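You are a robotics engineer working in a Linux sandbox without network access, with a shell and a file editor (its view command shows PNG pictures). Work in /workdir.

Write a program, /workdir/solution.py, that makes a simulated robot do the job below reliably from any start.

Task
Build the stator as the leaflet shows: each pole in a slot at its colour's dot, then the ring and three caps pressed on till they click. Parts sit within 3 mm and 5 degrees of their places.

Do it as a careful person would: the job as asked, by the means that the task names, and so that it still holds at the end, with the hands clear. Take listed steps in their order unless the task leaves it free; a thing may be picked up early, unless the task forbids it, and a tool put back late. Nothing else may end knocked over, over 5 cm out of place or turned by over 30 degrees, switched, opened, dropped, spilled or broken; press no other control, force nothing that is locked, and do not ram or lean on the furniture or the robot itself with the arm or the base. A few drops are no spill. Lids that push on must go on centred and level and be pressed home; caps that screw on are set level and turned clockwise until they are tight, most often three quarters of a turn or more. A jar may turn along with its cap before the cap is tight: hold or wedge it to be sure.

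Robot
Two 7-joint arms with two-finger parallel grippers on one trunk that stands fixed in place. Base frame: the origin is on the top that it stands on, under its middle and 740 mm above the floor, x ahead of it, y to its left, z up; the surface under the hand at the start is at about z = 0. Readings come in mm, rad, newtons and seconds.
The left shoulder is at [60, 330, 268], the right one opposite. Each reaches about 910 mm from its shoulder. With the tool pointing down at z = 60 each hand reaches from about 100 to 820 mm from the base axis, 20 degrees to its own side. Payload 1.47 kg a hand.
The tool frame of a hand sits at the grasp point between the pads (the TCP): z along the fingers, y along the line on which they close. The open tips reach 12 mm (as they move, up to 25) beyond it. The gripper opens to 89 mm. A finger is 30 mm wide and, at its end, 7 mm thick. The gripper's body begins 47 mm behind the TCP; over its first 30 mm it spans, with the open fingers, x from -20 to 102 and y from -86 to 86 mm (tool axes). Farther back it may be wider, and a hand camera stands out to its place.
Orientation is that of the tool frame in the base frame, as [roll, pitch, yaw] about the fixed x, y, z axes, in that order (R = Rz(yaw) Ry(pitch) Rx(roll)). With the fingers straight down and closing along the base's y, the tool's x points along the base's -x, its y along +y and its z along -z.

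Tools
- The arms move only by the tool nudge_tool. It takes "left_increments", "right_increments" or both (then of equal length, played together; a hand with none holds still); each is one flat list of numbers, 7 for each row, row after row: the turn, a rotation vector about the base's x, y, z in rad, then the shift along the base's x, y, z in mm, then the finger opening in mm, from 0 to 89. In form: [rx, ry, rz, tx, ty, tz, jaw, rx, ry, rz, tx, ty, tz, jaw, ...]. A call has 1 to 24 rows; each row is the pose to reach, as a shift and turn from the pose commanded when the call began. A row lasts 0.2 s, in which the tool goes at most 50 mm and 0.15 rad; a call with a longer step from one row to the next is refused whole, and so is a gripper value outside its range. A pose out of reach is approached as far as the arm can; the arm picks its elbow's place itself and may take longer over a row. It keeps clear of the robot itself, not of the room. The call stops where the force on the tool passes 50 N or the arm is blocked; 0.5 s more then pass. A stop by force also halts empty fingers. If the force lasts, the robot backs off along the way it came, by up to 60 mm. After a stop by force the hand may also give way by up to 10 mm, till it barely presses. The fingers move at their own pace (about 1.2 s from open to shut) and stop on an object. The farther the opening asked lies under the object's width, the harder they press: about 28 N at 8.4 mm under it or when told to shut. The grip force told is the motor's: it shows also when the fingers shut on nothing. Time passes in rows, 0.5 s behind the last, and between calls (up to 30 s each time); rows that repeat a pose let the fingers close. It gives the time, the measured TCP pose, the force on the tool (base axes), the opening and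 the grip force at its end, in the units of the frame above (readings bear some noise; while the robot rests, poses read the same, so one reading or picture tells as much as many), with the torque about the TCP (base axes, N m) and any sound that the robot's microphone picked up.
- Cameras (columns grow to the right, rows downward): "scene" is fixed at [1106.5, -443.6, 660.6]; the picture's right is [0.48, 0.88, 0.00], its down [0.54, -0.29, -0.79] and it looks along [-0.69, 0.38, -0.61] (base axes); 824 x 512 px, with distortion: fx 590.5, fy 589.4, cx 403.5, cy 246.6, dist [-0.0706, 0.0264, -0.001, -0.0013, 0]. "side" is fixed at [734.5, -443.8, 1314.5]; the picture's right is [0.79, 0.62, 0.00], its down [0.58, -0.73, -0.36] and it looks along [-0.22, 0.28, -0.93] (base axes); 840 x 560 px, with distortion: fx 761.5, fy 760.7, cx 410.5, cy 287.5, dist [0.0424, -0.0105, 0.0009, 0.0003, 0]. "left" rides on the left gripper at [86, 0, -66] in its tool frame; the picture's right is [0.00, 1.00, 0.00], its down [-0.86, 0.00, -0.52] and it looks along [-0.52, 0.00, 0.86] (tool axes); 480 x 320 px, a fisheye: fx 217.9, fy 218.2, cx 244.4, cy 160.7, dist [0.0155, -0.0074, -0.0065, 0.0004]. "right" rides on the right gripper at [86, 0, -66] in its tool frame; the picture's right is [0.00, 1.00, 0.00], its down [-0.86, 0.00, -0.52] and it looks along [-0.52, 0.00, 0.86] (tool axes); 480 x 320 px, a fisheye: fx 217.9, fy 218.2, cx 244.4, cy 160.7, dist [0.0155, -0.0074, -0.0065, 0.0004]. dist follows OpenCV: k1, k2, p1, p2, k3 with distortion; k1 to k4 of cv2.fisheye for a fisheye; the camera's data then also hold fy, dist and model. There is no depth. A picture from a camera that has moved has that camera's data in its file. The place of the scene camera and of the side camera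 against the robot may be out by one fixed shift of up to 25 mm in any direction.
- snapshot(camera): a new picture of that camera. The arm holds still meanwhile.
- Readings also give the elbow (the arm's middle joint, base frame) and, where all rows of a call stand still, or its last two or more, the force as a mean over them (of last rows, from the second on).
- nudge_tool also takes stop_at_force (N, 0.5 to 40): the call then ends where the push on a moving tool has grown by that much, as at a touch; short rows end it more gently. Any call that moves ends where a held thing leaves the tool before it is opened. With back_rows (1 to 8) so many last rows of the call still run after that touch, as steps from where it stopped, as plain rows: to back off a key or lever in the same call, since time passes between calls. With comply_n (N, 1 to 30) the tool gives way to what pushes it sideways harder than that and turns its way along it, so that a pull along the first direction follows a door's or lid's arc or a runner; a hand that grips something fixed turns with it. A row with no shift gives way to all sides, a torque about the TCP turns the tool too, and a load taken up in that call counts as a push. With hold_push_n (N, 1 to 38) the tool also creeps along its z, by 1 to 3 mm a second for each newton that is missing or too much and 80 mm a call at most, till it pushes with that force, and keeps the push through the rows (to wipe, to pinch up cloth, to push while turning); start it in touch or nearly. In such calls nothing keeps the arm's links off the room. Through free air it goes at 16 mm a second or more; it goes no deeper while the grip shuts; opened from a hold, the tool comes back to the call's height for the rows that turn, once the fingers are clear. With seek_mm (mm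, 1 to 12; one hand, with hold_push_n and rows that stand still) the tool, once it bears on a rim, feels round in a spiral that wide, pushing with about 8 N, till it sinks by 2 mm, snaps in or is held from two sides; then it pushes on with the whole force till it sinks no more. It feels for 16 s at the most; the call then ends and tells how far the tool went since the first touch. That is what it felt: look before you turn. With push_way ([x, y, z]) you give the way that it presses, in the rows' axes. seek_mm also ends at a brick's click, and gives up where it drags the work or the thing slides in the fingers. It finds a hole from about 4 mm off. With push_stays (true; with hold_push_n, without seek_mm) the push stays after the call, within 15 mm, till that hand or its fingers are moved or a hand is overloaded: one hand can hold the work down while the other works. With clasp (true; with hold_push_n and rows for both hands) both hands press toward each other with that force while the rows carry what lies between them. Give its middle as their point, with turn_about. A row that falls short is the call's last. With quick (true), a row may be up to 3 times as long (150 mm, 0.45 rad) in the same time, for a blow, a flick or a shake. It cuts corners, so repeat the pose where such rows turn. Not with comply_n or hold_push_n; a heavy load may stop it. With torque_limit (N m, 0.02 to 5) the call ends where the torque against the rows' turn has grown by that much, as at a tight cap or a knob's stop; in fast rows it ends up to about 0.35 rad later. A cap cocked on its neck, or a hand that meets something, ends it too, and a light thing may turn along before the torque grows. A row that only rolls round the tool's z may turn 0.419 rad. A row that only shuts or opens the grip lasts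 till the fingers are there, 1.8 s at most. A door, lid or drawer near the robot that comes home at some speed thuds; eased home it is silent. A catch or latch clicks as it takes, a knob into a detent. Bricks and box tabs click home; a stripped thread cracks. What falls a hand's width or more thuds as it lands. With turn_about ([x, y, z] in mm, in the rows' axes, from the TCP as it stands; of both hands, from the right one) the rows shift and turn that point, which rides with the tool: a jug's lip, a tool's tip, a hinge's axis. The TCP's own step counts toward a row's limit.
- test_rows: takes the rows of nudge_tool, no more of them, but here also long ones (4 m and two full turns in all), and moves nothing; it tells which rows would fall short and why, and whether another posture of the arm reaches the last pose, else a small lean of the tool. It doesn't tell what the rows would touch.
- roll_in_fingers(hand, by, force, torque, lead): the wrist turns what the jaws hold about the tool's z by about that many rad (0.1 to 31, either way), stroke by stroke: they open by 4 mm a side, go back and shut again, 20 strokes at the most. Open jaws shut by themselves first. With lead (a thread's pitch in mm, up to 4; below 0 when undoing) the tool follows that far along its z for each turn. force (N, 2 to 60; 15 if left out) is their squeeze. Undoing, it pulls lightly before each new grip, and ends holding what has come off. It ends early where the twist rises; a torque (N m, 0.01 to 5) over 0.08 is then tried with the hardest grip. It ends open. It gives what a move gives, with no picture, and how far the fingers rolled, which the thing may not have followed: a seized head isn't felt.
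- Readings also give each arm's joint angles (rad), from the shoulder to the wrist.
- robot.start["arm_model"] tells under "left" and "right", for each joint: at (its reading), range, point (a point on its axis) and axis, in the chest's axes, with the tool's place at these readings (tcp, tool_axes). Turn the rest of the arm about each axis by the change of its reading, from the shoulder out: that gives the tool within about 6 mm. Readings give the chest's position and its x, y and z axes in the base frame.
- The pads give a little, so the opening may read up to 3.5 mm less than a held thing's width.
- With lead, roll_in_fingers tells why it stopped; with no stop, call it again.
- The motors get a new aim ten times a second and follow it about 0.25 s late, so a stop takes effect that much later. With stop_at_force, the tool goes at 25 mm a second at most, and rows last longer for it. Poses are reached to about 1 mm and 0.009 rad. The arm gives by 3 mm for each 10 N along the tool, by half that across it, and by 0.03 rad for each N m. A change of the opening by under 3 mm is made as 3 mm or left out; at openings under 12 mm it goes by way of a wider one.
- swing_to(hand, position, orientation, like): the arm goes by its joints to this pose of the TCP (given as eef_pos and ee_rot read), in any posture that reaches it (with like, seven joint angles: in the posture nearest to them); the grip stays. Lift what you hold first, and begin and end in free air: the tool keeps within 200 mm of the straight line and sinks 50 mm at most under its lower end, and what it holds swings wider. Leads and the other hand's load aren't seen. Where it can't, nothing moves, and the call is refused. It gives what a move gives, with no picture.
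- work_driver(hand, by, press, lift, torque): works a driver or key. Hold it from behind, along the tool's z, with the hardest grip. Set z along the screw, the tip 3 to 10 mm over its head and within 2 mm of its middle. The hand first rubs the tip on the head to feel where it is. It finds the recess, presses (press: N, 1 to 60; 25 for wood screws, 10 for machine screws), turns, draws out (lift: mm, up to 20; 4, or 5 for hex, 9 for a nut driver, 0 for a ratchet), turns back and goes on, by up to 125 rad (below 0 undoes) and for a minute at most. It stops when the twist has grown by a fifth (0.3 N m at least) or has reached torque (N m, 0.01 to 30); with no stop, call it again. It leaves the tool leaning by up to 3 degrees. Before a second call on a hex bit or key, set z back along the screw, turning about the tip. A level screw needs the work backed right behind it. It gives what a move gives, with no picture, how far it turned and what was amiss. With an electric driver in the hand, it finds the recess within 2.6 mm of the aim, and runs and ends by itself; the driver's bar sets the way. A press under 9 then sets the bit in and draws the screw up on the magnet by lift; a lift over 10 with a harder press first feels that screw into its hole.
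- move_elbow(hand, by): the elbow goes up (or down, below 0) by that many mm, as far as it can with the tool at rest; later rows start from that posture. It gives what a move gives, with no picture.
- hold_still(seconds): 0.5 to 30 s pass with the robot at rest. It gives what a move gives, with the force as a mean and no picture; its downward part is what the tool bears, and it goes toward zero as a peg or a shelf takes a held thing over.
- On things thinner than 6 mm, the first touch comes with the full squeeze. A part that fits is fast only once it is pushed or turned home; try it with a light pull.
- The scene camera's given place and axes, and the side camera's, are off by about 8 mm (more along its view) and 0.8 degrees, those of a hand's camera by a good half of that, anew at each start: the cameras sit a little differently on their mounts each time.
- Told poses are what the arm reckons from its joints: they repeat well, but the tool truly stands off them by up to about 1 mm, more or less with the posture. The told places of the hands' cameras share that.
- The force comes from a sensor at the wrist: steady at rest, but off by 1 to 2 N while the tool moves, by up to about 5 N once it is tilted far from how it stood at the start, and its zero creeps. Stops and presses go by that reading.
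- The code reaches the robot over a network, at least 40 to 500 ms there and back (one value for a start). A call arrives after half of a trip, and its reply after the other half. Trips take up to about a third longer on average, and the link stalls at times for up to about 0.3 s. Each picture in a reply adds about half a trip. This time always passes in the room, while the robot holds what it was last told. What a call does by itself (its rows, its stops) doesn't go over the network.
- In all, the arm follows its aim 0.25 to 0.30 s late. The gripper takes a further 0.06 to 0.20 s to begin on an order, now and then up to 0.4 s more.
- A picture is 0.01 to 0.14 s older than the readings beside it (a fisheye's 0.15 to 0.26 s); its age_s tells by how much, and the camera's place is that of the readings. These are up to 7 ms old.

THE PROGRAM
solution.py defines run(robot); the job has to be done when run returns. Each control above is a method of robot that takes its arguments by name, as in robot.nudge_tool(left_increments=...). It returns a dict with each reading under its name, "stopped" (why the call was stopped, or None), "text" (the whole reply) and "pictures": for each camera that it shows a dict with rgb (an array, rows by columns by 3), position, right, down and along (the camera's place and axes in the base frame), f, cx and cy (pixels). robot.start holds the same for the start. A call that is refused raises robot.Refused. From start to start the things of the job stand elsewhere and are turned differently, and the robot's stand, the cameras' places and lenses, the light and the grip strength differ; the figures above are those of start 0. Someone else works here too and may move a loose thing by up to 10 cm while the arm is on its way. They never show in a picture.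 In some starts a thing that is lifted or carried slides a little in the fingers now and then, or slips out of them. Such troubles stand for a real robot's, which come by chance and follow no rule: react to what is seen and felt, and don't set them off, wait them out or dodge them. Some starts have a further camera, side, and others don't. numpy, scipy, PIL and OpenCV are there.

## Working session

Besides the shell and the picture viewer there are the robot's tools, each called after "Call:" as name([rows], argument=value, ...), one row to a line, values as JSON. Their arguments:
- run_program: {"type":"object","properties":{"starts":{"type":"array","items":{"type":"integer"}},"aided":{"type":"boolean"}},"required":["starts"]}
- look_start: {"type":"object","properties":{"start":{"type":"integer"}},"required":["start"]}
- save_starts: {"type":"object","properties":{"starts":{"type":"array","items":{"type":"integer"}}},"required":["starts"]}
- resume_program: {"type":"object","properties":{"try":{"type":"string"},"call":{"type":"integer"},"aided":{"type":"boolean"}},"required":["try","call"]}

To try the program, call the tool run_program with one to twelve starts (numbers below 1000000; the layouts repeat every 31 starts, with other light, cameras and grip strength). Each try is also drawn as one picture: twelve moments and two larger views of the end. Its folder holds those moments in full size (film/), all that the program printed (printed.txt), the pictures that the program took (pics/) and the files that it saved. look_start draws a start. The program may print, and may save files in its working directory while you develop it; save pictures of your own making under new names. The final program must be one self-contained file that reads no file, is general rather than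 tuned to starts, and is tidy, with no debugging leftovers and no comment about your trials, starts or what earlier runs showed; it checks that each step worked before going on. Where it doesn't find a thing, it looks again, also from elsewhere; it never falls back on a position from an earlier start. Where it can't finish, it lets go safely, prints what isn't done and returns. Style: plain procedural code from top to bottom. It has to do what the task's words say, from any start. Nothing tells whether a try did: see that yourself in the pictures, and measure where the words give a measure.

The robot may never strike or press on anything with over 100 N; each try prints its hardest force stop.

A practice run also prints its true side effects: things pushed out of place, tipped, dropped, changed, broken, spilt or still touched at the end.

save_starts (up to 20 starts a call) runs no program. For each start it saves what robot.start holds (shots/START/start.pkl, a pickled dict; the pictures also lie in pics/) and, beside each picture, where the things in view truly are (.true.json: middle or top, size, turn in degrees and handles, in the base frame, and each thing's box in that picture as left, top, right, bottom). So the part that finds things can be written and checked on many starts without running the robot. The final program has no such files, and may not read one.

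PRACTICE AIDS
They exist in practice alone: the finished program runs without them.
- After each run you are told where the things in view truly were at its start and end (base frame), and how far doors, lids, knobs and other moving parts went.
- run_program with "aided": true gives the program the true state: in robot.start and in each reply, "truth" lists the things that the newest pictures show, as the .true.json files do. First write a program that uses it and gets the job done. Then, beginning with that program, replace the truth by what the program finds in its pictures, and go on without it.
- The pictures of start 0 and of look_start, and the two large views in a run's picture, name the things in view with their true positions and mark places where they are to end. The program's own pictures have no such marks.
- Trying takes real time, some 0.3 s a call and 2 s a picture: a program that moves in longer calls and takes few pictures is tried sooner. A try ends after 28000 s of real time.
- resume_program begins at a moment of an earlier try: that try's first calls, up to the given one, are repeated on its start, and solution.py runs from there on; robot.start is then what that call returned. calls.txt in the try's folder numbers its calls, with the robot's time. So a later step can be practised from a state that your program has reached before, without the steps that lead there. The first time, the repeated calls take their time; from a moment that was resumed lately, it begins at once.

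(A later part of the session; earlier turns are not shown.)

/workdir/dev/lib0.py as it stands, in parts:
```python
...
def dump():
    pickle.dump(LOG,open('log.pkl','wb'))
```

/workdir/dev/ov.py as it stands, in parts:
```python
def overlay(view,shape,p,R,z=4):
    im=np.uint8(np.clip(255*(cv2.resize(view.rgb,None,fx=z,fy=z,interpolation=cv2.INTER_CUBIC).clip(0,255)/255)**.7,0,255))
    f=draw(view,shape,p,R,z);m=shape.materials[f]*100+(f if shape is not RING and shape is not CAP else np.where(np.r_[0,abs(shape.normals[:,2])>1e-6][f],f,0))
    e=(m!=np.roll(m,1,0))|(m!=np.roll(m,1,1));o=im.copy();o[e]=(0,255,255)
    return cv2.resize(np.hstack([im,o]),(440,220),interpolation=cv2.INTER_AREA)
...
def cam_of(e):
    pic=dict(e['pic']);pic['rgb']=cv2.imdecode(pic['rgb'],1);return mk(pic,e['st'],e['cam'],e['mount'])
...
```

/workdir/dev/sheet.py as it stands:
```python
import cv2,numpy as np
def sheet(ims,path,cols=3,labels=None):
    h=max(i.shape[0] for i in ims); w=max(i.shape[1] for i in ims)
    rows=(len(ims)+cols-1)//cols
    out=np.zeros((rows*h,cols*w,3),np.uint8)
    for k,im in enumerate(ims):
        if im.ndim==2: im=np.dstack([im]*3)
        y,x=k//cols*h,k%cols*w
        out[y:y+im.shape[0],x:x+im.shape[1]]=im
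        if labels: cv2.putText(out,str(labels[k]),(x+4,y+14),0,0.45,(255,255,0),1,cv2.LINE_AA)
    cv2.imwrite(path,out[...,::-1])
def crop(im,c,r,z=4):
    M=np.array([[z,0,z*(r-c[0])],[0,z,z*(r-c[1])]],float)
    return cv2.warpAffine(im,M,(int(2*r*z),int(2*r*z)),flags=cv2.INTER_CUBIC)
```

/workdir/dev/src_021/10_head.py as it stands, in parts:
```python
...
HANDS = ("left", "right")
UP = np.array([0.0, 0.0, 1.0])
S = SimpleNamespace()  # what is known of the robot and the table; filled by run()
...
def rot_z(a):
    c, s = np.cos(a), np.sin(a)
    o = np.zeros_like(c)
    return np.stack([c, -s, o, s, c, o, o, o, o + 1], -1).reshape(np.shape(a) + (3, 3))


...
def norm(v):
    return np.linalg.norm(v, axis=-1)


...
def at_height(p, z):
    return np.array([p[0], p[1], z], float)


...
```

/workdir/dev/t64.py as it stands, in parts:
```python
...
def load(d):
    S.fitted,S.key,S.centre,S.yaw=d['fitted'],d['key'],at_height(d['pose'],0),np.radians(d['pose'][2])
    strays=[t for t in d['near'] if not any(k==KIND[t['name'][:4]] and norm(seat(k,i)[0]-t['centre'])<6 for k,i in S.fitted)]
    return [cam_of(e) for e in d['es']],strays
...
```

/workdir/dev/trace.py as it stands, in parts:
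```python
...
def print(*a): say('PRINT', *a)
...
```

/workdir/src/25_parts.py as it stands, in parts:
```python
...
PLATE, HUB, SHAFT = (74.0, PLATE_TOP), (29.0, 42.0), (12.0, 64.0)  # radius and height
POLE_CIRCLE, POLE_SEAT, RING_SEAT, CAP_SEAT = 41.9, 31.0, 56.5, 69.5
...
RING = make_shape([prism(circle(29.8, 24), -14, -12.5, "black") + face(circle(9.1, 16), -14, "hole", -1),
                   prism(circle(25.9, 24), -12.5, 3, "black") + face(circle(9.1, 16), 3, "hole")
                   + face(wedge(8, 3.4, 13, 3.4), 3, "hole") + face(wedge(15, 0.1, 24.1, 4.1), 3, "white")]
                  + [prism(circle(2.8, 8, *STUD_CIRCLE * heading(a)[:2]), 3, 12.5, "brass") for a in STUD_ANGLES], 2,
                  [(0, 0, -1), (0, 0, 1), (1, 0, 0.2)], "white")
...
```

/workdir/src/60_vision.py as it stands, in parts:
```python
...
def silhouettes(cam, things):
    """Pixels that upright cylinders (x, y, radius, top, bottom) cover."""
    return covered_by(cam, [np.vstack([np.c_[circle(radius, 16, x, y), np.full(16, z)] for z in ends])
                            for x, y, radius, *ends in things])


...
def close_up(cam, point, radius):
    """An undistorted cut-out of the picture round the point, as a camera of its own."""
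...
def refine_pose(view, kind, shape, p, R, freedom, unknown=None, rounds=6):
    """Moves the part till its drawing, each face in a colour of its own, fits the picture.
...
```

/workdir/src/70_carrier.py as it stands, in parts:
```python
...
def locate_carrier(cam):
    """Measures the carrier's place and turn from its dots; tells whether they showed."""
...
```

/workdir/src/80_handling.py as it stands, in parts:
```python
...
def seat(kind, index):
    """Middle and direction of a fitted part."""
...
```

```bash
cd /workdir; grep "====\|INJECT\|lies\|PRINT\|finish_f\|find_stray\|ring_turn\|search_t" runs/031_start12/trace.txt | cut -c1-170 | head -150
```

```text
  83 PRINT red pole: the right arm has taken another posture than was asked; trying again.
  86 PRINT red pole: the right arm has taken another posture than was asked; trying again.
 100 PRINT red pole: the part is not as it was seen; trying again.
 116 PRINT red pole: stopped in row 5 (left hand): the held thing left the tool; the commanded pose is now the measured one; trying again.
 142 find_stray -> red [ 285.9 -300.6   87. ] votes 0.09 views 4 red [176, -344, 19]y-131t0
 155 PRINT red pole: the left arm falls short of the pose; trying again.
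 174 PRINT red pole: the right arm cannot swing there (it found no way there; nothing moved); trying again.
 243 PRINT red pole: stopped in row 7 (right hand): the held thing left the tool; the commanded pose is now the measured one; trying again.
 267 INJECT red slot 0 []
 271    lies ['red [402, -240, 34]y21t6'] [ 363.6 -255.8    0. ]
 271 PRINT red pole: injected; trying again.
 292 find_stray -> red [ 405.9 -240.3   47. ] votes 0.70 views 4 red [402, -240, 34]y21t6
 292 finish_fallen_pole 0
 304 finish_fallen_pole -> Truered [402, -240, 34]y21t6
 304 install -> ==== red 0 clock 481.7 cpu 75
 341 install -> ==== red 3 clock 547.6 cpu 81
 374 INJECT red slot 6 [('red', np.int64(0)), ('red', np.int64(3))]
 378    lies ['red [402, -241, 31]y21t0', 'red [357, -297, 31]y-98t0', 'red [331, -230, 31]y141t0'] [ 363.2 -255.8    0. ]
 378 PRINT red pole: injected; trying again.
 424 find_stray -> red [ 356.3 -298.    43. ] votes 0.70 views 4 red [357, -297, 31]y-98t0
 424 finish_fallen_pole 6
 440 finish_fallen_pole -> Truered [357, -297, 31]y-98t0
 440 install -> ==== red 6 clock 687.6 cpu 88
 479 install -> ==== yellow 1 clock 744.2 cpu 93
 517 install -> ==== yellow 7 clock 804.4 cpu 98
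 552 install -> ==== yellow 4 clock 864.8 cpu 103
 581 INJECT blue slot 2 [('red', np.int64(0)), ('red', np.int64(3)), ('red', np.int64(6)), ('yellow', np.int64(1)), ('yellow', np.int64(7)), ('yellow', np.int64(4))]
 585    lies ['blue[355, -213, 45]y102t11'] [ 365.2 -255.     0. ]
 585 PRINT blue pole: injected; trying again.
 610 find_stray -> blue [ 356.4 -208.1   59. ] votes 0.68 views 4 blue[355, -213, 45]y102t11
 610 finish_fallen_pole 2
 616 finish_fallen_pole -> Falseblue[355, -213, 45]y102t11
 623 PRINT blue pole: the part on the stator does not come free; trying again.
 650 find_stray -> blue [ 356.4 -210.8   55. ] votes 0.58 views 4 blue[355, -214, 41]y102t8
 660 PRINT blue pole: the part on the stator does not come free; trying again.
 683 find_stray -> blue [ 356.6 -225.8   55. ] votes 0.51 views 4 blue[355, -214, 40]y101t7
 683 finish_fallen_pole 2
 696 finish_fallen_pole -> Trueblue[355, -214, 40]y101t7
 696 install -> ==== blue 2 clock 1099.3 cpu 118
 742 install -> ==== blue 8 clock 1166.8 cpu 123
 776 INJECT blue slot 5 [('red', np.int64(0)), ('red', np.int64(3)), ('red', np.int64(6)), ('yellow', np.int64(1)), ('yellow', np.int64(7)), ('yellow', np.int64(4)), ('bl
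 780    lies ['blue[356, -215, 31]y101t0', 'blue[403, -269, 31]y-19t0', 'blue[332, -284, 39]y-139t7'] [ 363.5 -255.3    0. ]
 780 PRINT blue pole: injected; trying again.
 811 find_stray -> blue [ 331.6 -285.9   51. ] votes 0.60 views 4 blue[332, -284, 39]y-139t7
 811 finish_fallen_pole 5
 819 finish_fallen_pole -> Falseblue[332, -284, 39]y-139t7
 871 install -> ==== blue 5 clock 1391.0 cpu 138
 895 INJECT ring slot 0 [('red', np.int64(0)), ('red', np.int64(3)), ('red', np.int64(6)), ('yellow', np.int64(1)), ('yellow', np.int64(7)), ('yellow', np.int64(4)), ('bl
 899    lies ['conn[363, -255, 58]y-129t0'] [ 364.4 -253.9    0. ]
 899 PRINT ring: injected; trying again.
 924 find_stray -> ring [ 370.9 -249.6   39. ] votes 0.56 views 4 conn[363, -255, 58]y-129t0
 930 search_table ring
 954 PRINT No look from there: the right arm cannot swing there (it found no way there; nothing moved).
1040 search_table ring
1127 PRINT No look from there: the right arm cannot swing there (it found no way there; nothing moved).
1170 find_stray -> ring [ 368.3 -254.3   43. ] votes 0.59 views 4 conn[363, -255, 58]y-129t0
1179 PRINT ring: the part on the stator does not come free; trying again.
1180 search_table ring
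1255 PRINT No look from there: there is no free way for the right arm.
1281 search_table ring
1390 PRINT No look from there: there is no free way for the right arm.
1416 find_stray -> ring [ 370.7 -239.5   51. ] votes 0.58 views 4 conn[363, -254, 58]y-129t0
1426 PRINT ring: the part on the stator does not come free; trying again.
1427 search_table ring
1517 PRINT No look from there: the right arm cannot swing there (it found no way there; nothing moved).
1555 find_stray -> ring [ 383.1 -251.5   47. ] votes 0.55 views 4 conn[363, -254, 58]y-127t0
1562 PRINT ring: the part on the stator does not come free; trying again.
1563 search_table ring
1607 PRINT No look from there: the right arm cannot swing there (it found no way there; nothing moved).
1688 search_table ring
1840 PRINT No look from that side: the left arm cannot swing there (it found no way there; nothing moved).
1851 find_stray -> ring [ 365.9 -269.6   55. ] votes 0.59 views 3 conn[363, -255, 58]y-128t0
1861 PRINT ring: the left arm has taken another posture than was asked; trying again.
1862 search_table ring
2007 search_table ring
2119 search_table ring
2127 PRINT No look from there: the left arm has taken another posture than was asked.
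2282 find_stray -> ring [ 353.4 -259.5   47. ] votes 0.59 views 4 conn[363, -255, 58]y-128t0
2292 PRINT ring: the part on the stator does not come free; trying again.
2293 search_table ring
2385 PRINT No look from there: there is no free way for the right arm.
2405 search_table ring
2548 search_table ring
2663 PRINT No look from there: there is no free way for the right arm.
2674 search_table ring
2696 PRINT No look from there: the left arm cannot swing there (it found no way there; nothing moved).
2814 search_table ring
2953 PRINT ring: the right arm cannot swing there (it found no way there; nothing moved); trying again.
2954 search_table ring
2959 PRINT No look from there: the right arm cannot swing there (it found no way there; nothing moved).
3035 PRINT No look from there: there is no free way for the right arm.
3057 search_table ring
3062 PRINT No look from there: the right arm cannot swing there (it found no way there; nothing moved).
3225 find_stray -> ring [ 355.9 -242.3   39. ] votes 0.57 views 4 conn[363, -255, 58]y-129t0
3238 PRINT ring: the part on the stator does not come free; trying again.
3239 search_table ring
3418 find_stray -> ring [ 382.1 -267.9   47. ] votes 0.55 views 4 conn[364, -253, 58]y-131t0
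3425 PRINT ring: the fingers shut on nothing; trying again.
3426 search_table ring
3557 search_table ring
3673 PRINT No look from there: there is no free way for the right arm.
3730 find_stray -> ring [ 371.9 -224.2   51. ] votes 0.59 views 4 conn[364, -237, 58]y-128t0
3749 PRINT ring: the part on the stator does not come free; trying again.
3750 search_table ring
3910 find_stray -> ring [ 355.8 -225.8   43. ] votes 0.58 views 4 conn[363, -236, 58]y-126t0
3917 PRINT ring: the part on the stator does not come free; trying again.
3918 search_table ring
4005 PRINT No look from there: there is no free way for the left arm.
4017 PRINT No look from there: the left arm cannot swing there (it found no way there; nothing moved).
4048 find_stray -> ring [ 385.7 -236.1   47. ] votes 0.56 views 4 conn[363, -236, 58]y-126t0
4053 PRINT ring: stopped in row 7 (right hand): the held thing left the tool; the commanded pose is now the measured one; trying again.
4086 find_stray -> ring [ 366.3 -210.1   47. ] votes 0.57 views 4 conn[361, -227, 58]y-122t0
4086 search_table ring
4241 search_table ring
4403 find_stray -> ring [ 366.4 -209.8   51. ] votes 0.57 views 4 conn[361, -227, 58]y-122t0
4410 PRINT ring: the part on the stator does not come free; trying again.
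4411 search_table ring
4447 PRINT No look from there: the right arm cannot swing there (it found no way there; nothing moved).
4448 PRINT No look from there: the right arm cannot swing there (it found no way there; nothing moved).
4575 search_table ring
4598 PRINT No look from there: the left arm cannot swing there (it found no way there; nothing moved).
4718 search_table ring
4736 PRINT No look from there: the right arm cannot swing there (it found no way there; nothing moved).
4877 search_table ring
5021 search_table ring
5173 search_table ring
5184 PRINT No look from there: the left arm has taken another posture than was asked.
5291 PRINT No look from there: the right arm cannot swing there (it found no way there; nothing moved).
5321 find_stray -> ring [ 342.4 -232.9   47. ] votes 0.57 views 4 conn[358, -223, 58]y-121t0
5335 PRINT ring: the part on the stator does not come free; trying again.
5336 search_table ring
5518 find_stray -> ring [ 351.2 -211.4   47. ] votes 0.59 views 4 conn[354, -221, 58]y-120t0
5525 PRINT ring: the part on the stator does not come free; trying again.
5526 search_table ring
5701 search_table ring
5846 search_table ring
5978 PRINT No look from there: the left arm cannot swing there (it found no way there; nothing moved).
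5982 search_table ring
6077 PRINT No look from there: there is no free way for the right arm.
6092 search_table ring
6239 search_table ring
6433 find_stray -> ring [ 357.6 -197.3   51. ] votes 0.55 views 4 conn[355, -220, 58]y-122t0
6439 PRINT ring: the part on the stator does not come free; trying again.
6440 search_table ring
6593 search_table ring
6732 search_table ring
6866 search_table ring
6880 PRINT No look from there: the left arm has taken another posture than was asked.
7014 find_stray -> ring [ 335.  -219.7   47. ] votes 0.55 views 4 conn[355, -220, 58]y-122t0
7029 PRINT ring: the part on the stator does not come free; trying again.
```

```bash
cd /workdir; awk '$1>=1165 && $1<=1180' runs/031_start12/trace.txt | cut -c1-200; echo; awk '$1>=7030' runs/031_start12/trace.txt | grep -v "search_t\|No look\|locate_c\|match_part -> .* NONE" | cut -c1-170 | tail -60; echo; grep "====\|INJECT\|lies\|PRINT\|finish_f\|find_stray\|ring_turn" runs/031_start5/trace.txt | grep -v "No look" | cut -c1-150
```

```text
1170 locate_carrier -> True [363.34, -254.29] 20.77 stat[363, -255, 32]y-129t0
1170 find_stray -> ring [ 368.3 -254.3   43. ] votes 0.59 views 4 conn[363, -255, 58]y-129t0
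1170 plan_pinch -> left cost 12.9 [ 368.3 -254.3   76. ] open 89
1179 PRINT ring: the part on the stator does not come free; trying again.
1180 search_table ring

11378 set_down right [ 220. -160.    0.] cost 16.0
11392 match_part -> cap [ 225.1 -153.9    6.5] y114.9 up0.0 mis0.19 mk1.0 li1.46 mask[224, -155, 7]y-66t90
11395 match_part -> cap [ 225.4 -153.8    6.5] y-66.7 up0.0 mis0.16 mk0.9 li1.21 mask[224, -155, 7]y-66t90
11395 pick_up left cost 9.1 index None tilt -8>60 [-4.  -0.  22.3]
11399 match_part -> cap [ 225.7 -154.4    6.5] y-64.1 up0.0 mis0.28 mk0.0 li1.50 mask[224, -155, 7]y-66t90
11401 match_part -> cap [ 226.9 -154.     6.5] y-65.4 up0.0 mis0.31 mk0.0 li1.48 mask[224, -155, 7]y-66t90
11405 pick_up -> held [-4.  -0.  22.6] w12.9 clock 16463.8
11405 set_down left [ 560. -180.    0.] cost 14.7
11407    . swing {} [296.8  94.8 167.7] [-1.3, 3.8, 0.6] 0.0 16466.8  the held thing left the  ['heard: thud']
11407 PRINT cap: stopped (left hand): the held thing left the tool; the commanded pose is now the measured one; trying again.
11418 match_part -> cap [282.4 100.6   6.5] y-27.1 up0.0 mis0.32 mk0.4 li1.35 mask[282, 100, 7]y151t90
11427 match_part -> cap [283.4 100.8   6.5] y-27.8 up0.0 mis0.28 mk0.0 li1.50 mask[282, 100, 7]y151t90
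11427 pick_up left cost 15.6 index None tilt 55>-15 [-11.   -0.   21.3]
11434 match_part -> cap [283.1 100.7   6.5] y-28.5 up0.0 mis0.34 mk0.0 li1.49 mask[282, 100, 7]y151t90
11436 match_part -> cap [282.9 100.8   6.5] y-28.5 up0.0 mis0.30 mk0.0 li1.49 mask[282, 100, 7]y151t90
11440 pick_up -> held [-10.9  -0.   21.1] w12.9 clock 16521.6
11440 set_down left [240. -20.   0.] cost 11.7
11462 match_part -> cap [244.4 -17.3   9. ] y-0.7 up1.0 mis0.19 mk0.0 li1.36 mask[245, -17, 9]y59t0
11462 pick_up right cost 6.8 index 2 tilt 0>0 [ 0.  0. 21.]
11466 match_part -> cap [244.5 -17.2   9. ] y-4.4 up1.0 mis0.23 mk0.0 li1.27 mask[245, -17, 9]y59t0
11468 match_part -> cap [244.9 -17.7   9. ] y-6.5 up1.0 mis0.31 mk0.0 li1.12 mask[245, -17, 9]y59t0
11472 pick_up -> held [ 0.1  0.  21.5] w12.9 clock 16578.6
11490    . nudge {'hold_push_n': 8, 'seek_mm': 2} [ 367.1 -221.8   91.7] [-0.2, -0.2, 1.7] 12.9 16608.9  it sank and bears again, ['the right : [-3.3, -0.3, -9.6]', 'hear
11497 install -> ==== cap 2 clock 16619.5 cpu 1740
11522 match_part -> cap [ -19.3 -322.4    6.5] y81.0 up0.0 mis0.69 mk0.1 li1.46 yell[327, -245, 31]y-173t0
11522 REFUSED swing_to it found no way there; nothing moved [1.44, 0.7, 2.09, 2.54, -0.18, 1.79, -1.72] {'left': [-0.04, -0.66, 0.21, 2.28, 0.13, 1.51, -0.14], 'right': [
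11523 REFUSED swing_to it found no way there; nothing moved [1.44, 0.7, 2.09, 2.54, -0.18, 1.79, -1.72] {'left': [-0.04, -0.66, 0.21, 2.28, 0.13, 1.51, -0.14], 'right': [
11524 REFUSED swing_to it found no way there; nothing moved [1.44, 0.7, 2.09, 2.54, -0.18, 1.79, -1.72] {'left': [-0.04, -0.66, 0.21, 2.28, 0.13, 1.51, -0.14], 'right': [
11525 REFUSED swing_to it found no way there; nothing moved [1.44, 0.7, 2.09, 2.54, -0.18, 1.79, -1.72] {'left': [-0.04, -0.66, 0.21, 2.28, 0.13, 1.51, -0.14], 'right': [
11525 PRINT No second look: the right arm cannot swing there (it found no way there; nothing moved).
11525 pick_up left cost 22.4 index None tilt 60>60 [-11.   -0.   22.8]
11534 PRINT cap: there is no free way for the left arm; trying again.
11612 match_part -> cap [ 128.5 -560.5    6.5] y-134.4 up0.0 mis0.22 mk1.0 li0.89 blue[339, -270, 31]y-136t0
11622 pick_up right cost 14.7 index None tilt -8>60 [-4.  -0.  22.3]
11626 PRINT cap: the part is not as it was seen; trying again.
11635 match_part -> cap [ 822.2 -539.6    9. ] y-5.6 up1.0 mis0.28 mk0.0 li1.50 mask[822, -540, 9]y-150t0
11635 pick_up right cost 7.9 index None tilt 34>34 [-9.  -0.  19.8]
11639 match_part -> cap [ 822.1 -540.     9. ] y-5.9 up1.0 mis0.21 mk0.0 li1.50 mask[822, -540, 9]y-150t0
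11641 match_part -> cap [ 822.1 -540.3    9. ] y-7.7 up1.0 mis0.16 mk0.0 li1.47 mask[822, -540, 9]y-150t0
11646 pick_up -> held [-9.8 -0.  19.3] w12.9 clock 16878.0
11646 set_down right [ 400. -640.    0.] cost 10.4
11658 match_part -> cap [ 400.1 -639.4    9. ] y5.8 up1.0 mis0.28 mk0.0 li1.50 mask[400, -639, 9]y161t0
11658 pick_up right cost 8.3 index 0 tilt 0>0 [ 0.  0. 21.]
11662 match_part -> cap [ 399.9 -639.3    9. ] y2.6 up1.0 mis0.26 mk0.0 li1.49 mask[400, -639, 9]y161t0
11664 match_part -> cap [ 399.4 -639.4    9. ] y2.2 up1.0 mis0.24 mk0.0 li1.47 mask[400, -639, 9]y161t0
11669 pick_up -> held [ 0.5  0.  20.9] w12.9 clock 16917.2
11683 INJECT cap slot 0 [('red', np.int64(0)), ('red', np.int64(3)), ('red', np.int64(6)), ('yellow', np.int64(1)), ('yellow', np.int64(7)), ('yellow', np.int64(4)), ('bl
11687    lies ['mask[367, -221, 70]y17t0', 'mask[351, -248, 76]y-173t27', 'mask[386, -248, 70]y86t0'] [ 367.7 -240.1    0. ]
11687 PRINT cap: injected; trying again.
11723 find_stray -> cap [ 348.3 -247.3   79. ] votes 0.65 views 4 mask[351, -248, 76]y-173t27
11723 plan_pinch -> right cost 3.8 [ 346.9 -248.7   96. ] open 40
11738 set_down right [240.  40.   0.] cost 11.2
11766 match_part -> cap [238.7  36.3   9. ] y1.6 up1.0 mis0.18 mk0.0 li1.34 mask[239, 36, 9]y106t0
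11766 pick_up right cost 7.7 index 0 tilt 0>0 [ 0.  0. 21.]
11770 match_part -> cap [238.6  36.4   9. ] y2.7 up1.0 mis0.19 mk0.0 li1.40 mask[239, 36, 9]y106t0
11772 match_part -> cap [239.1  35.7   9. ] y0.5 up1.0 mis0.28 mk0.0 li1.16 mask[239, 36, 9]y106t0
11776 pick_up -> held [-0.1  0.  21.5] w12.9 clock 17071.2
11791    . nudge {'hold_push_n': 8, 'seek_mm': 2} [ 350.6 -249.1   91.6] [-0.1, -0.4, 1.2] 12.9 17094.8  it sank and bears again, ['the right : [0.6, -2.2, -9.5]', 'heard
11798 install -> ==== cap 0 clock 17105.7 cpu 1800
11798 PRINT The stator is built.

 116 INJECT red slot 8 []
 120    lies ['red [304, 271, 38]y-58t7'] [281.9 307.5   0. ]
 120 PRINT red pole: injected; trying again.
 144 find_stray -> red [306.5 269.1  51. ] votes 0.70 views 4 red [304, 271, 38]y-58t7
 144 finish_fallen_pole 8
 149 finish_fallen_pole -> Falsered [304, 271, 38]y-58t7
 202 install -> ==== red 8 clock 310.2 cpu 31
 276 install -> ==== red 5 clock 432.9 cpu 44
 308 INJECT red slot 2 [('red', np.int64(8)), ('red', np.int64(5))]
 312    lies ['red [238, 305, 31]y-179t0', 'red [302, 271, 31]y-59t0', 'red [300, 344, 41]y61t8'] [280.6 306.2   0. ]
 312 PRINT red pole: injected; trying again.
 338 find_stray -> red [302.5 346.   51. ] votes 0.70 views 4 red [300, 344, 41]y61t8
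 338 finish_fallen_pole 2
 353 finish_fallen_pole -> Falsered [300, 344, 41]y61t8
 360 PRINT red pole: the part on the stator does not come free; trying again.
 387 find_stray -> red [299.5 346.1  51. ] votes 0.62 views 4 red [299, 344, 41]y62t8
 469 install -> ==== red 2 clock 721.8 cpu 63
 515 install -> ==== yellow 0 clock 787.8 cpu 68
 559 install -> ==== yellow 3 clock 852.3 cpu 73
 601 install -> ==== yellow 6 clock 933.3 cpu 78
 617 PRINT blue pole: stopped in row 7 (right hand): the held thing left the tool; the commanded pose is now the measured one; trying again.
 652 find_stray -> blue [311.1 222.5  87. ] votes 0.27 views 4 blue[289, 158, 19]y66t0
 665 PRINT blue pole: stopped in row 7 (right hand): the held thing left the tool; the commanded pose is now the measured one; trying again.
 700 find_stray -> blue [328.6 232.2  87. ] votes 0.18 views 4 blue[385, 178, 19]y-28t0
 740 PRINT blue pole: the part is not as it was seen; trying again.
 765 INJECT blue slot 7 [('red', np.int64(8)), ('red', np.int64(5)), ('red', np.int64(2)), ('yellow', np.int64(0)), ('yellow', np.int64(3)), ('yellow'
 769    lies ['blue[271, 263, 33]y-97t5'] [276.4 305.2   0. ]
 769 PRINT blue pole: injected; trying again.
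 806 find_stray -> blue [271.  259.9  47. ] votes 0.71 views 4 blue[271, 263, 33]y-97t5
 806 finish_fallen_pole 7
 814 finish_fallen_pole -> Trueblue[271, 263, 33]y-97t5
 814 install -> ==== blue 7 clock 1264.4 cpu 113
 858 install -> ==== blue 1 clock 1329.8 cpu 119
 900 INJECT blue slot 4 [('red', np.int64(8)), ('red', np.int64(5)), ('red', np.int64(2)), ('yellow', np.int64(0)), ('yellow', np.int64(3)), ('yellow'
 904    lies ['blue[226, 352, 30]y-39t90', 'blue[271, 264, 31]y-97t0', 'blue[314, 321, 31]y23t0'] [276.1 305.7   0. ]
 904 PRINT blue pole: injected; trying again.
 930 find_stray -> blue [233.5 344.9  35. ] votes 0.53 views 4 blue[226, 352, 30]y-39t90
1032 install -> ==== blue 4 clock 1603.2 cpu 143
1065 INJECT ring slot 0 [('red', np.int64(8)), ('red', np.int64(5)), ('red', np.int64(2)), ('yellow', np.int64(0)), ('yellow', np.int64(3)), ('yellow'
1069    lies ['conn[276, 306, 58]y-84t0'] [276.5 305.6   0. ]
1069 PRINT ring: injected; trying again.
1096 find_stray -> ring [278.7 305.3  35. ] votes 0.58 views 4 conn[276, 306, 58]y-84t0
1228 PRINT ring: the left arm cannot swing there (it found no way there; nothing moved); trying again.
1479 find_stray -> ring [281.1 307.5  43. ] votes 0.60 views 4 conn[276, 306, 58]y-84t0
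1486 PRINT ring: the part on the stator does not come free; trying again.
1634 find_stray -> ring [276.1 292.7  43. ] votes 0.57 views 4 conn[276, 306, 58]y-84t0
1641 PRINT ring: the part on the stator does not come free; trying again.
1895 find_stray -> ring [265.1 305.6  39. ] votes 0.59 views 4 conn[272, 301, 58]y-83t0
1903 PRINT ring: the part on the stator does not come free; trying again.
2109 find_stray -> ring [292.8 296.9  43. ] votes 0.55 views 4 conn[272, 303, 58]y-80t0
2115 PRINT ring: the part on the stator does not come free; trying again.
2251 find_stray -> ring [261.5 288.2  47. ] votes 0.57 views 4 conn[271, 298, 58]y-83t0
2258 PRINT ring: the part on the stator does not come free; trying again.
2421 find_stray -> ring [271.3 320.3  51. ] votes 0.56 views 4 conn[271, 298, 58]y-83t0
2429 PRINT ring: the part on the stator does not come free; trying again.
2723 find_stray -> ring [273.3 277.9  51. ] votes 0.56 views 4 conn[270, 298, 58]y-82t0
2730 PRINT ring: the part on the stator does not come free; trying again.
2892 find_stray -> ring [249.8 299.3  31. ] votes 0.54 views 4 conn[267, 297, 58]y-92t0
2899 PRINT ring: the part on the stator does not come free; trying again.
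3052 find_stray -> ring [255.  254.1  15. ] votes 0.53 views 4 conn[267, 297, 58]y-90t0
3058 PRINT ring: the fingers shut on nothing; trying again.
3623 find_stray -> ring [240.1 256.7  15. ] votes 0.53 views 4 conn[267, 297, 58]y-90t0
3630 PRINT ring: the fingers shut on nothing; trying again.
4023 find_stray -> ring [289.9 281.6  51. ] votes 0.53 views 4 conn[267, 297, 58]y-90t0
4029 PRINT ring: the fingers shut on nothing; trying again.
4203 find_stray -> ring [256.1 320.   35. ] votes 0.55 views 4 conn[265, 311, 58]y-79t0
4211 PRINT ring: the part on the stator does not come free; trying again.
4348 find_stray -> ring [264.5 334.3  51. ] votes 0.55 views 4 conn[264, 310, 58]y-82t0
4371 PRINT ring: stopped (left hand): the held thing left the tool; the commanded pose is now the measured one; trying again.
4442 PRINT ring: the part is not as it was seen; trying again.
4517 ring_turn -> -2.4 conn[264, 309, 58]y-90t0
4521 ring_turn -> -0.2 conn[264, 309, 58]y-88t0
4529 install -> ==== ring 0 clock 6549.6 cpu 590
4568 INJECT cap slot 0 [('red', np.int64(8)), ('red', np.int64(5)), ('red', np.int64(2)), ('yellow', np.int64(0)), ('yellow', np.int64(3)), ('yellow',
4572    lies ['mask[255, 293, 72]y-97t0'] [264.9 309.6   0. ]
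4572 PRINT cap: injected; trying again.
4623 find_stray -> cap [255.  294.3  75. ] votes 0.68 views 4 mask[255, 293, 72]y-97t0
4657 PRINT cap: stopped (right hand): the held thing left the tool; the commanded pose is now the measured one; trying again.
4706 find_stray -> cap [242.3 309.5  59. ] votes 0.50 views 4 mask[209, 91, 7]y108t90
4738 install -> ==== cap 0 clock 6899.4 cpu 631
4763 INJECT cap slot 1 [('red', np.int64(8)), ('red', np.int64(5)), ('red', np.int64(2)), ('yellow', np.int64(0)), ('yellow', np.int64(3)), ('yellow',
4767    lies ['mask[283, 310, 72]y-145t0', 'mask[255, 293, 70]y-122t0'] [264.9 309.7   0. ]
4767 PRINT cap: injected; trying again.
4808 find_stray -> cap [284.6 312.   75. ] votes 0.81 views 4 mask[283, 310, 72]y-145t0
4862 install -> ==== cap 1 clock 7095.1 cpu 644
4924 INJECT cap slot 2 [('red', np.int64(8)), ('red', np.int64(5)), ('red', np.int64(2)), ('yellow', np.int64(0)), ('yellow', np.int64(3)), ('yellow',
4928    lies ['mask[283, 311, 70]y177t0', 'mask[255, 293, 70]y-122t0', 'mask[254, 326, 72]y139t0'] [264.6 310.2   0. ]
4928 PRINT cap: injected; trying again.
4973 find_stray -> cap [252. 327.  75.] votes 0.67 views 4 mask[254, 326, 72]y139t0
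5044 install -> ==== cap 2 clock 7391.1 cpu 665
5044 PRINT The stator is built.
```

```bash
cd /workdir; n=$(grep -n "==== ring" runs/031_start12/trace.txt | cut -d: -f1); sed -n "$((n-32)),$((n))p" runs/031_start12/trace.txt | cut -c1-210; cat dev/env.py; ls -la runs/031_start12/log.pkl runs/031_start5/log.pkl; cat dev/t64.py
```

```text
10169 REFUSED swing_to it found no way there; nothing moved [1.56, -0.69, -0.36, 2.55, -0.27, 2.0, -0.24] {'left': [-1.0, -0.91, 0.95, 2.0, 0.71, 1.74, -0.68], 'right': [1.77, -0.75, -0.13, 2.48, -0.05, 1.98, -
10170 REFUSED swing_to it found no way there; nothing moved [1.56, -0.69, -0.36, 2.55, -0.27, 2.0, -0.24] {'left': [-1.0, -0.91, 0.95, 2.0, 0.71, 1.74, -0.68], 'right': [1.61, -0.71, -0.2, 2.52, -0.15, 1.98, -0
10171 REFUSED swing_to it found no way there; nothing moved [1.56, -0.69, -0.36, 2.55, -0.27, 2.0, -0.24] {'left': [-1.0, -0.91, 0.95, 2.0, 0.71, 1.74, -0.68], 'right': [1.55, -0.7, -0.25, 2.54, -0.2, 1.99, -0.
10171 PRINT No look from there: the right arm cannot swing there (it found no way there; nothing moved).
10178 match_part -> ring NONE at [-297.5 -141.7   12. ] yell[322, -251, 31]y-178t0
10178 search_table ring
10336 match_part -> ring NONE at [ 862.  -262.3   12. ] blue[937, -293, 50]y-43t0
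10336 search_table ring
10480 match_part -> ring NONE at [ 863.1 -264.8   12. ] blue[937, -293, 50]y-43t0
10480 search_table ring
10615 locate_carrier -> True [364.28, -248.71] 22.36 stat[364, -249, 32]y-128t0
10618 locate_carrier -> True [364.29, -248.46] 22.25 stat[364, -249, 32]y-128t0
10629 locate_carrier -> True [363.55, -248.28] 22.34 stat[364, -249, 32]y-128t0
10640 locate_carrier -> True [364.0, -248.45] 22.24 stat[364, -249, 32]y-128t0
10640 find_stray -> ring [ 399.  -270.9   15. ] votes 0.50 views 4 conn[364, -249, 58]y-122t0
10640 plan_pinch -> right cost 40.5 [ 399.  -270.9   76. ] open 89
10644    . nudge {} [ 400.5 -269.6   85.6] [-1.2, 0.8, 1.5] 0.0 15281.5  the force on the tool pa []
10644 PRINT ring: stopped in row 1 (right hand): the force on the tool passed its limit at 50 N (the readings are from after the stop); the commanded pose is now the measured one; trying again.
10645    . hold_ {} [ 400.3 -269.7   85.9] [-1.0, 0.4, 1.0] 0.0 15282.6  ['heard: snap']
10646 search_table ring
10768 match_part -> ring NONE at [ 873.5 -348.8   12. ] blue[937, -293, 50]y-43t0
10771 match_part -> ring NONE at [ 857.3 -268.4   12. ] blue[937, -293, 50]y-43t0
10771 search_table ring
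10899 match_part -> ring NONE at [ 867.4 -268.6   12. ] blue[937, -293, 50]y-43t0
10899 search_table ring
11044 locate_carrier -> True [376.36, -245.07] 24.18 stat[376, -245, 32]y-126t0
11047 locate_carrier -> True [376.49, -244.28] 24.11 stat[376, -245, 32]y-126t0
11057 locate_carrier -> True [375.7, -244.47] 24.05 stat[376, -245, 32]y-126t0
11067 locate_carrier -> True [376.15, -244.51] 24.03 stat[376, -245, 32]y-126t0
11067 find_stray -> ring [ 401.2 -239.5   47. ] votes 0.53 views 4 conn[376, -244, 57]y-118t0
11067 plan_pinch -> right cost 8.7 [ 403.2 -239.5   76. ] open 89
11074 PRINT ring: the part on the stator does not come free; trying again.
11074 install -> ==== ring 0 clock 15910.9 cpu 1660
import sys,glob,pickle,json,time; sys.path.insert(0,'/workdir/dev')
from sheet import sheet,crop
for f in sorted(glob.glob('/workdir/src/*.py')): exec(compile(open(f).read(),f,'exec'))
np.set_printoptions(precision=2,suppress=True,linewidth=200)
exec(open('/workdir/dev/ov.py').read())
-rw-r--r-- 1 agent agent 398699339 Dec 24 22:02 runs/031_start12/log.pkl
-rw-r--r-- 1 agent agent 191674839 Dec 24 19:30 runs/031_start5/log.pkl
exec(open('dev/env.py').read())
D=pickle.load(open('dev/strays.pkl','rb'));S.held=dict.fromkeys(HANDS);S.jaw=dict.fromkeys(HANDS,89.)
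def load(d):
    S.fitted,S.key,S.centre,S.yaw=d['fitted'],d['key'],at_height(d['pose'],0),np.radians(d['pose'][2])
    strays=[t for t in d['near'] if not any(k==KIND[t['name'][:4]] and norm(seat(k,i)[0]-t['centre'])<6 for k,i in S.fitted)]
    return [cam_of(e) for e in d['es']],strays
def run_all(kinds):
  for d in D:
    cams,strays=load(d)
    for kind in {d['kind']}|({'ring'} if 7<=len(S.fitted)<=9 else set()):
        if kind not in kinds: continue
        p,v=find_stray(cams,kind);t=[t for t in strays if KIND[t['name'][:4]]==kind]
        print(d['run'][:3]+d['run'][9:],d['n'],kind,len(S.fitted),f'{v:.2f}',(p-S.centre).round(),[((t['centre']-S.centre).round().tolist(),t['tilt']) for t in t])
if __name__=='__main__': run_all(sys.argv[1:])
```

```bash
cd /workdir; timeout 400 python dev/t64.py ring; cat dev/ov.py | head -40
```

```text
def overlay(view,shape,p,R,z=4):
    im=np.uint8(np.clip(255*(cv2.resize(view.rgb,None,fx=z,fy=z,interpolation=cv2.INTER_CUBIC).clip(0,255)/255)**.7,0,255))
    f=draw(view,shape,p,R,z);m=shape.materials[f]*100+(f if shape is not RING and shape is not CAP else np.where(np.r_[0,abs(shape.normals[:,2])>1e-6][f],f,0))
    e=(m!=np.roll(m,1,0))|(m!=np.roll(m,1,1));o=im.copy();o[e]=(0,255,255)
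    return cv2.resize(np.hstack([im,o]),(440,220),interpolation=cv2.INTER_AREA)
KIND={'red ':'red','yell':'yellow','blue':'blue','conn':'ring','mask':'cap'}
def mk(pic,st=None,h=None,cal=None):
    cam=camera_of(pic)
    cam.valid = lens_mask(cam)
    if h in HANDS:
        if cal is not None: cam=remounted(cam,cal[h])
        S.reply=st;cam.valid&=~finger_mask(cam,*tool_pose(h),width(h))&~stand_mask(cam)&~balls_mask(cam,balls_now(other_hand(h)))
    elif st: S.reply=st;cam.valid&=~balls_mask(cam,np.vstack([balls_now(h) for h in HANDS]),15)&~stand_mask(cam)
    cam.name=h
    return cam
def start_of(i):
    s=pickle.load(open(f'/workdir/shots/{i}/start.pkl','rb'));T={}
    for c in s['pictures']:
        for t in json.load(open(f'/workdir/shots/{i}/pics/000_{c}.true.json'))['things']: T[t['name'],tuple(t['centre'])]=t
    return s,[t for t in T.values() if ' bin' not in t['name']]
def cam_of(e):
    pic=dict(e['pic']);pic['rgb']=cv2.imdecode(pic['rgb'],1);return mk(pic,e['st'],e['cam'],e['mount'])
def say(*a): print(*a)
def setup(run):
    L=pickle.load(open(f'/workdir/runs/{run}/log.pkl','rb'))
    S.held=dict.fromkeys(HANDS);S.jaw=dict.fromkeys(HANDS,89.);S.random=np.random.default_rng(0);S.calibrated=list(HANDS);S.loose=[];S.failed={h:[] for h in HANDS};S.dot_colours=np.zeros((9,3));S.yaw=0.;S.key=0;S.fitted=[];S.clicks=0;S.blocked=[];S.in_vain=[]
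    cams=[cam_of(e) for e in L[:8]];S.centre=carrier_candidates(cams)[0];map_room(cams,S.centre)
    return LTraceback (most recent call last):
  File "/workdir/dev/t64.py", line 14, in <module>
    if __name__=='__main__': run_all(sys.argv[1:])
                             ~~~~~~~^^^^^^^^^^^^^^
  File "/workdir/dev/t64.py", line 12, in run_all
    p,v=find_stray(cams,kind);t=[t for t in strays if KIND[t['name'][:4]]==kind]
        ~~~~~~~~~~^^^^^^^^^^^
  File "/workdir/src/85_strays.py", line 26, in find_stray
    for cam in cams], 0) * (norm((points - S.centre)[..., :2]) < 90) * 0.87 ** failures(kind, points, 15)
                                                                               ~~~~~~~~^^^^^^^^^^^^^^^^^^
  File "/workdir/src/80_handling.py", line 23, in failures
    return sum(norm((p - place)[..., :2]) < reach for other, place in S.in_vain if other == kind)
                                                                      ^^^^^^^^^
AttributeError: 'types.SimpleNamespace' object has no attribute 'in_vain'
```

```bash
cd /workdir; cat > dev/t70.py <<'E'
exec(open('dev/env.py').read())
import re,os
S.held=dict.fromkeys(HANDS);S.jaw=dict.fromkeys(HANDS,89.);S.in_vain=[]
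out=[]
for run in sorted(glob.glob('runs/0[23]*')):
    if not os.path.exists(run+'/trace.txt'): continue
    T=open(run+'/trace.txt').read().split('\n')
    idx=[i for i,l in enumerate(T) if 'find_stray -> ring' in l or ('find_stray -> blue' in l and run[5:8]=='031')]
    if not idx: continue
    L=pickle.load(open(run+'/log.pkl','rb'));byn={e['n']:e for e in L};st=pickle.load(open(run+'/states.pkl','rb'))
    if not st: continue
    for i in idx[:6]+idx[-2:]*(len(idx)>8):
        n=int(T[i].split()[0]);ls=[];j=i-1
        while len(ls)<4 and j>0 and n-int(T[j].split()[0])<70:
            if 'locate_carrier' in T[j]: ls.append(T[j])
            j-=1
        m=re.search(r'\[(.*?), (.*?)\] (\S+)',ls[0]);d=pickle.loads(st[max(k for k in st if k<=n)])[0]
        es=[byn[int(l.split()[0])] for l in ls]
        ring=[t for t in es[0]['truth'] if 'ring' in t['name']]
        out.append(dict(run=run,n=n,pose=[float(x) for x in m.groups()],fitted=d['fitted'],key=d['key'],es=es,ring=ring,dots=d['dot_colours']))
        print(run,n,len(d['fitted']),len(es),[((np.array(t['centre'])-at_height(out[-1]['pose'],0)).round().tolist(),t['tilt']) for t in ring])
pickle.dump(out,open('dev/rings.pkl','wb'))
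E
timeout 500 python dev/t70.py
```

```text
runs/021_start3 853 9 4 [([0.0, -1.0, 57.0], 0)]
runs/021_start3 1068 9 4 [([0.0, -1.0, 57.0], 0)]
runs/021_start3 1754 9 4 [([1.0, -1.0, 57.0], 0)]
runs/021_start3 1963 9 4 [([0.0, -1.0, 57.0], 0)]
runs/021_start3 2213 9 4 [([1.0, -1.0, 57.0], 0)]
runs/021_start3 2452 9 4 [([-0.0, -1.0, 57.0], 0)]
runs/021_start3 3008 9 4 [([1.0, -1.0, 57.0], 0)]
runs/021_start3 3570 9 4 [([0.0, -1.0, 57.0], 0)]
runs/027_start10 730 9 4 [([1.0, 6.0, 71.0], 27)]
runs/027_start10 1409 9 4 [([1.0, 6.0, 71.0], 27)]
runs/027_start10 1999 9 4 [([1.0, 5.0, 71.0], 26)]
runs/027_start11 1065 9 4 [([-21.0, 39.0, 64.0], 0)]
runs/031_start12 610 6 4 [([-64.0, 143.0, 14.0], 0)]
runs/031_start12 650 6 4 [([-64.0, 143.0, 14.0], 0)]
runs/031_start12 683 6 4 [([-64.0, 143.0, 14.0], 0)]
runs/031_start12 811 8 4 [([-64.0, 143.0, 14.0], 0)]
runs/031_start12 924 9 4 [([-0.0, -0.0, 58.0], 0)]
runs/031_start12 1170 9 4 [([-0.0, -1.0, 58.0], 0)]
runs/031_start12 10640 9 4 [([0.0, -1.0, 58.0], 0)]
runs/031_start12 11067 9 4 [([-0.0, 1.0, 57.0], 0)]
runs/031_start5 652 6 4 [([184.0, 244.0, 14.0], 0)]
runs/031_start5 700 6 4 [([184.0, 244.0, 14.0], 0)]
runs/031_start5 806 6 4 [([184.0, 244.0, 14.0], 0)]
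runs/031_start5 930 8 4 [([184.0, 244.0, 14.0], 0)]
runs/031_start5 1096 9 4 [([-0.0, 1.0, 58.0], 0)]
runs/031_start5 1479 9 4 [([-0.0, 1.0, 58.0], 0)]
runs/031_start5 4203 9 4 [([-1.0, 1.0, 58.0], 0)]
runs/031_start5 4348 9 4 [([-1.0, 1.0, 58.0], 0)]
```

```bash
cd /workdir; cat > dev/t71.py <<'E'
exec(open('dev/env.py').read())
D=pickle.load(open('dev/rings.pkl','rb'));S.held=dict.fromkeys(HANDS);S.jaw=dict.fromkeys(HANDS,89.);S.in_vain=[];S.calibrated=list(HANDS)
def ring_fit(cam):
    locate_carrier(cam)
    p, angle = seat("ring", 0)
    cam.valid &= ~silhouettes(cam, [(*p[:2], SHAFT[0] + 1, SHAFT[1], RING_SEAT)])
    view, freedom = close_up(cam, p, RING.radius + 5), np.diag([1.5, 1.5, 1.5, 0, 0, 1])[[0, 1, 2, 5]]
    fit = min((refine_pose(view, "ring", RING, p + 1.5 * UP, rot_z(angle + turn), freedom, rounds=4)
               for turn in np.linspace(-0.12, 0.12, 5)), key=lambda fit: fit.misfit)
    fit=refine_pose(view, "ring", RING, fit.p, fit.R, freedom, rounds=12)
    return fit,view
ims=[]
for k in [0,8,11,15,16,18,23,24,27]:
    d=D[k];S.fitted,S.key,S.centre,S.yaw,S.dot_colours=d['fitted'],d['key'],at_height(d['pose'],0),np.radians(d['pose'][2]),d['dots']
    row=[]
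    for e in d['es']:
        cam=cam_of(e);f,v=ring_fit(cam);row.append(f'mis{f.misfit:.2f} mk{f.marked:.1f} li{f.likeness:.2f} d{norm(f.p-seat("ring",0)[0]):.1f}');ims.append(overlay(v,RING,f.p,f.R))
    print(k,d['run'],d['n'],(np.array(d['ring'][0]['centre'])-S.centre).round(),d['ring'][0]['tilt'],row,flush=True)
im=np.vstack([np.hstack(ims[i:i+4]) for i in range(0,len(ims),4)]);cv2.imwrite('view/a.png',cv2.resize(im,None,fx=.75,fy=.75,interpolation=cv2.INTER_AREA)[...,::-1])
E
timeout 500 python dev/t71.py
```

```text
0 runs/021_start3 853 [ 0. -1. 57.] 0 ['mis0.11 mk1.0 li0.80 d0.9', 'mis0.13 mk1.0 li0.80 d0.9', 'mis0.11 mk1.0 li0.79 d1.9', 'mis0.12 mk1.0 li0.78 d1.9']
8 runs/027_start10 730 [ 1.  6. 71.] 27 ['mis0.24 mk1.0 li0.71 d3.3', 'mis0.22 mk-0.1 li0.76 d11.1', 'mis0.17 mk-0.7 li0.72 d11.5', 'mis0.18 mk0.3 li0.73 d5.9']
11 runs/027_start11 1065 [-21.  39.  64.] 0 ['mis0.33 mk1.0 li0.68 d2.1', 'mis0.33 mk1.0 li0.61 d7.8', 'mis0.35 mk1.0 li0.67 d5.1', 'mis0.31 mk1.0 li0.71 d9.5']
15 runs/031_start12 811 [-64. 143.  14.] 0 ['mis0.33 mk1.0 li0.57 d6.9', 'mis0.32 mk-0.0 li0.67 d6.0', 'mis0.30 mk1.0 li0.71 d8.9', 'mis0.32 mk1.0 li0.60 d4.1']
16 runs/031_start12 924 [-0. -0. 58.] 0 ['mis0.11 mk1.0 li0.80 d3.4', 'mis0.12 mk1.0 li0.80 d2.3', 'mis0.11 mk1.0 li0.86 d1.6', 'mis0.17 mk1.0 li0.77 d2.5']
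18 runs/031_start12 10640 [-0. -0. 58.] 0 ['mis0.11 mk1.0 li0.79 d2.3', 'mis0.10 mk1.0 li0.81 d2.8', 'mis0.10 mk1.0 li0.82 d2.1', 'mis0.16 mk1.0 li0.80 d2.5']
23 runs/031_start5 930 [183. 243.  14.] 0 ['mis0.32 mk1.0 li0.67 d6.9', 'mis0.37 mk1.0 li0.59 d6.2', 'mis0.35 mk1.0 li0.56 d6.6', 'mis0.33 mk1.0 li0.63 d6.3']
24 runs/031_start5 1096 [-0.  1. 58.] 0 ['mis0.14 mk1.0 li0.76 d2.1', 'mis0.09 mk1.0 li0.78 d2.4', 'mis0.10 mk1.0 li0.82 d2.9', 'mis0.13 mk1.0 li0.81 d3.2']
27 runs/031_start5 4348 [-1.  0. 58.] 0 ['mis0.09 mk1.0 li0.78 d1.8', 'mis0.13 mk1.0 li0.80 d3.4', 'mis0.10 mk1.0 li0.79 d2.5', 'mis0.16 mk1.0 li0.78 d1.7']
```

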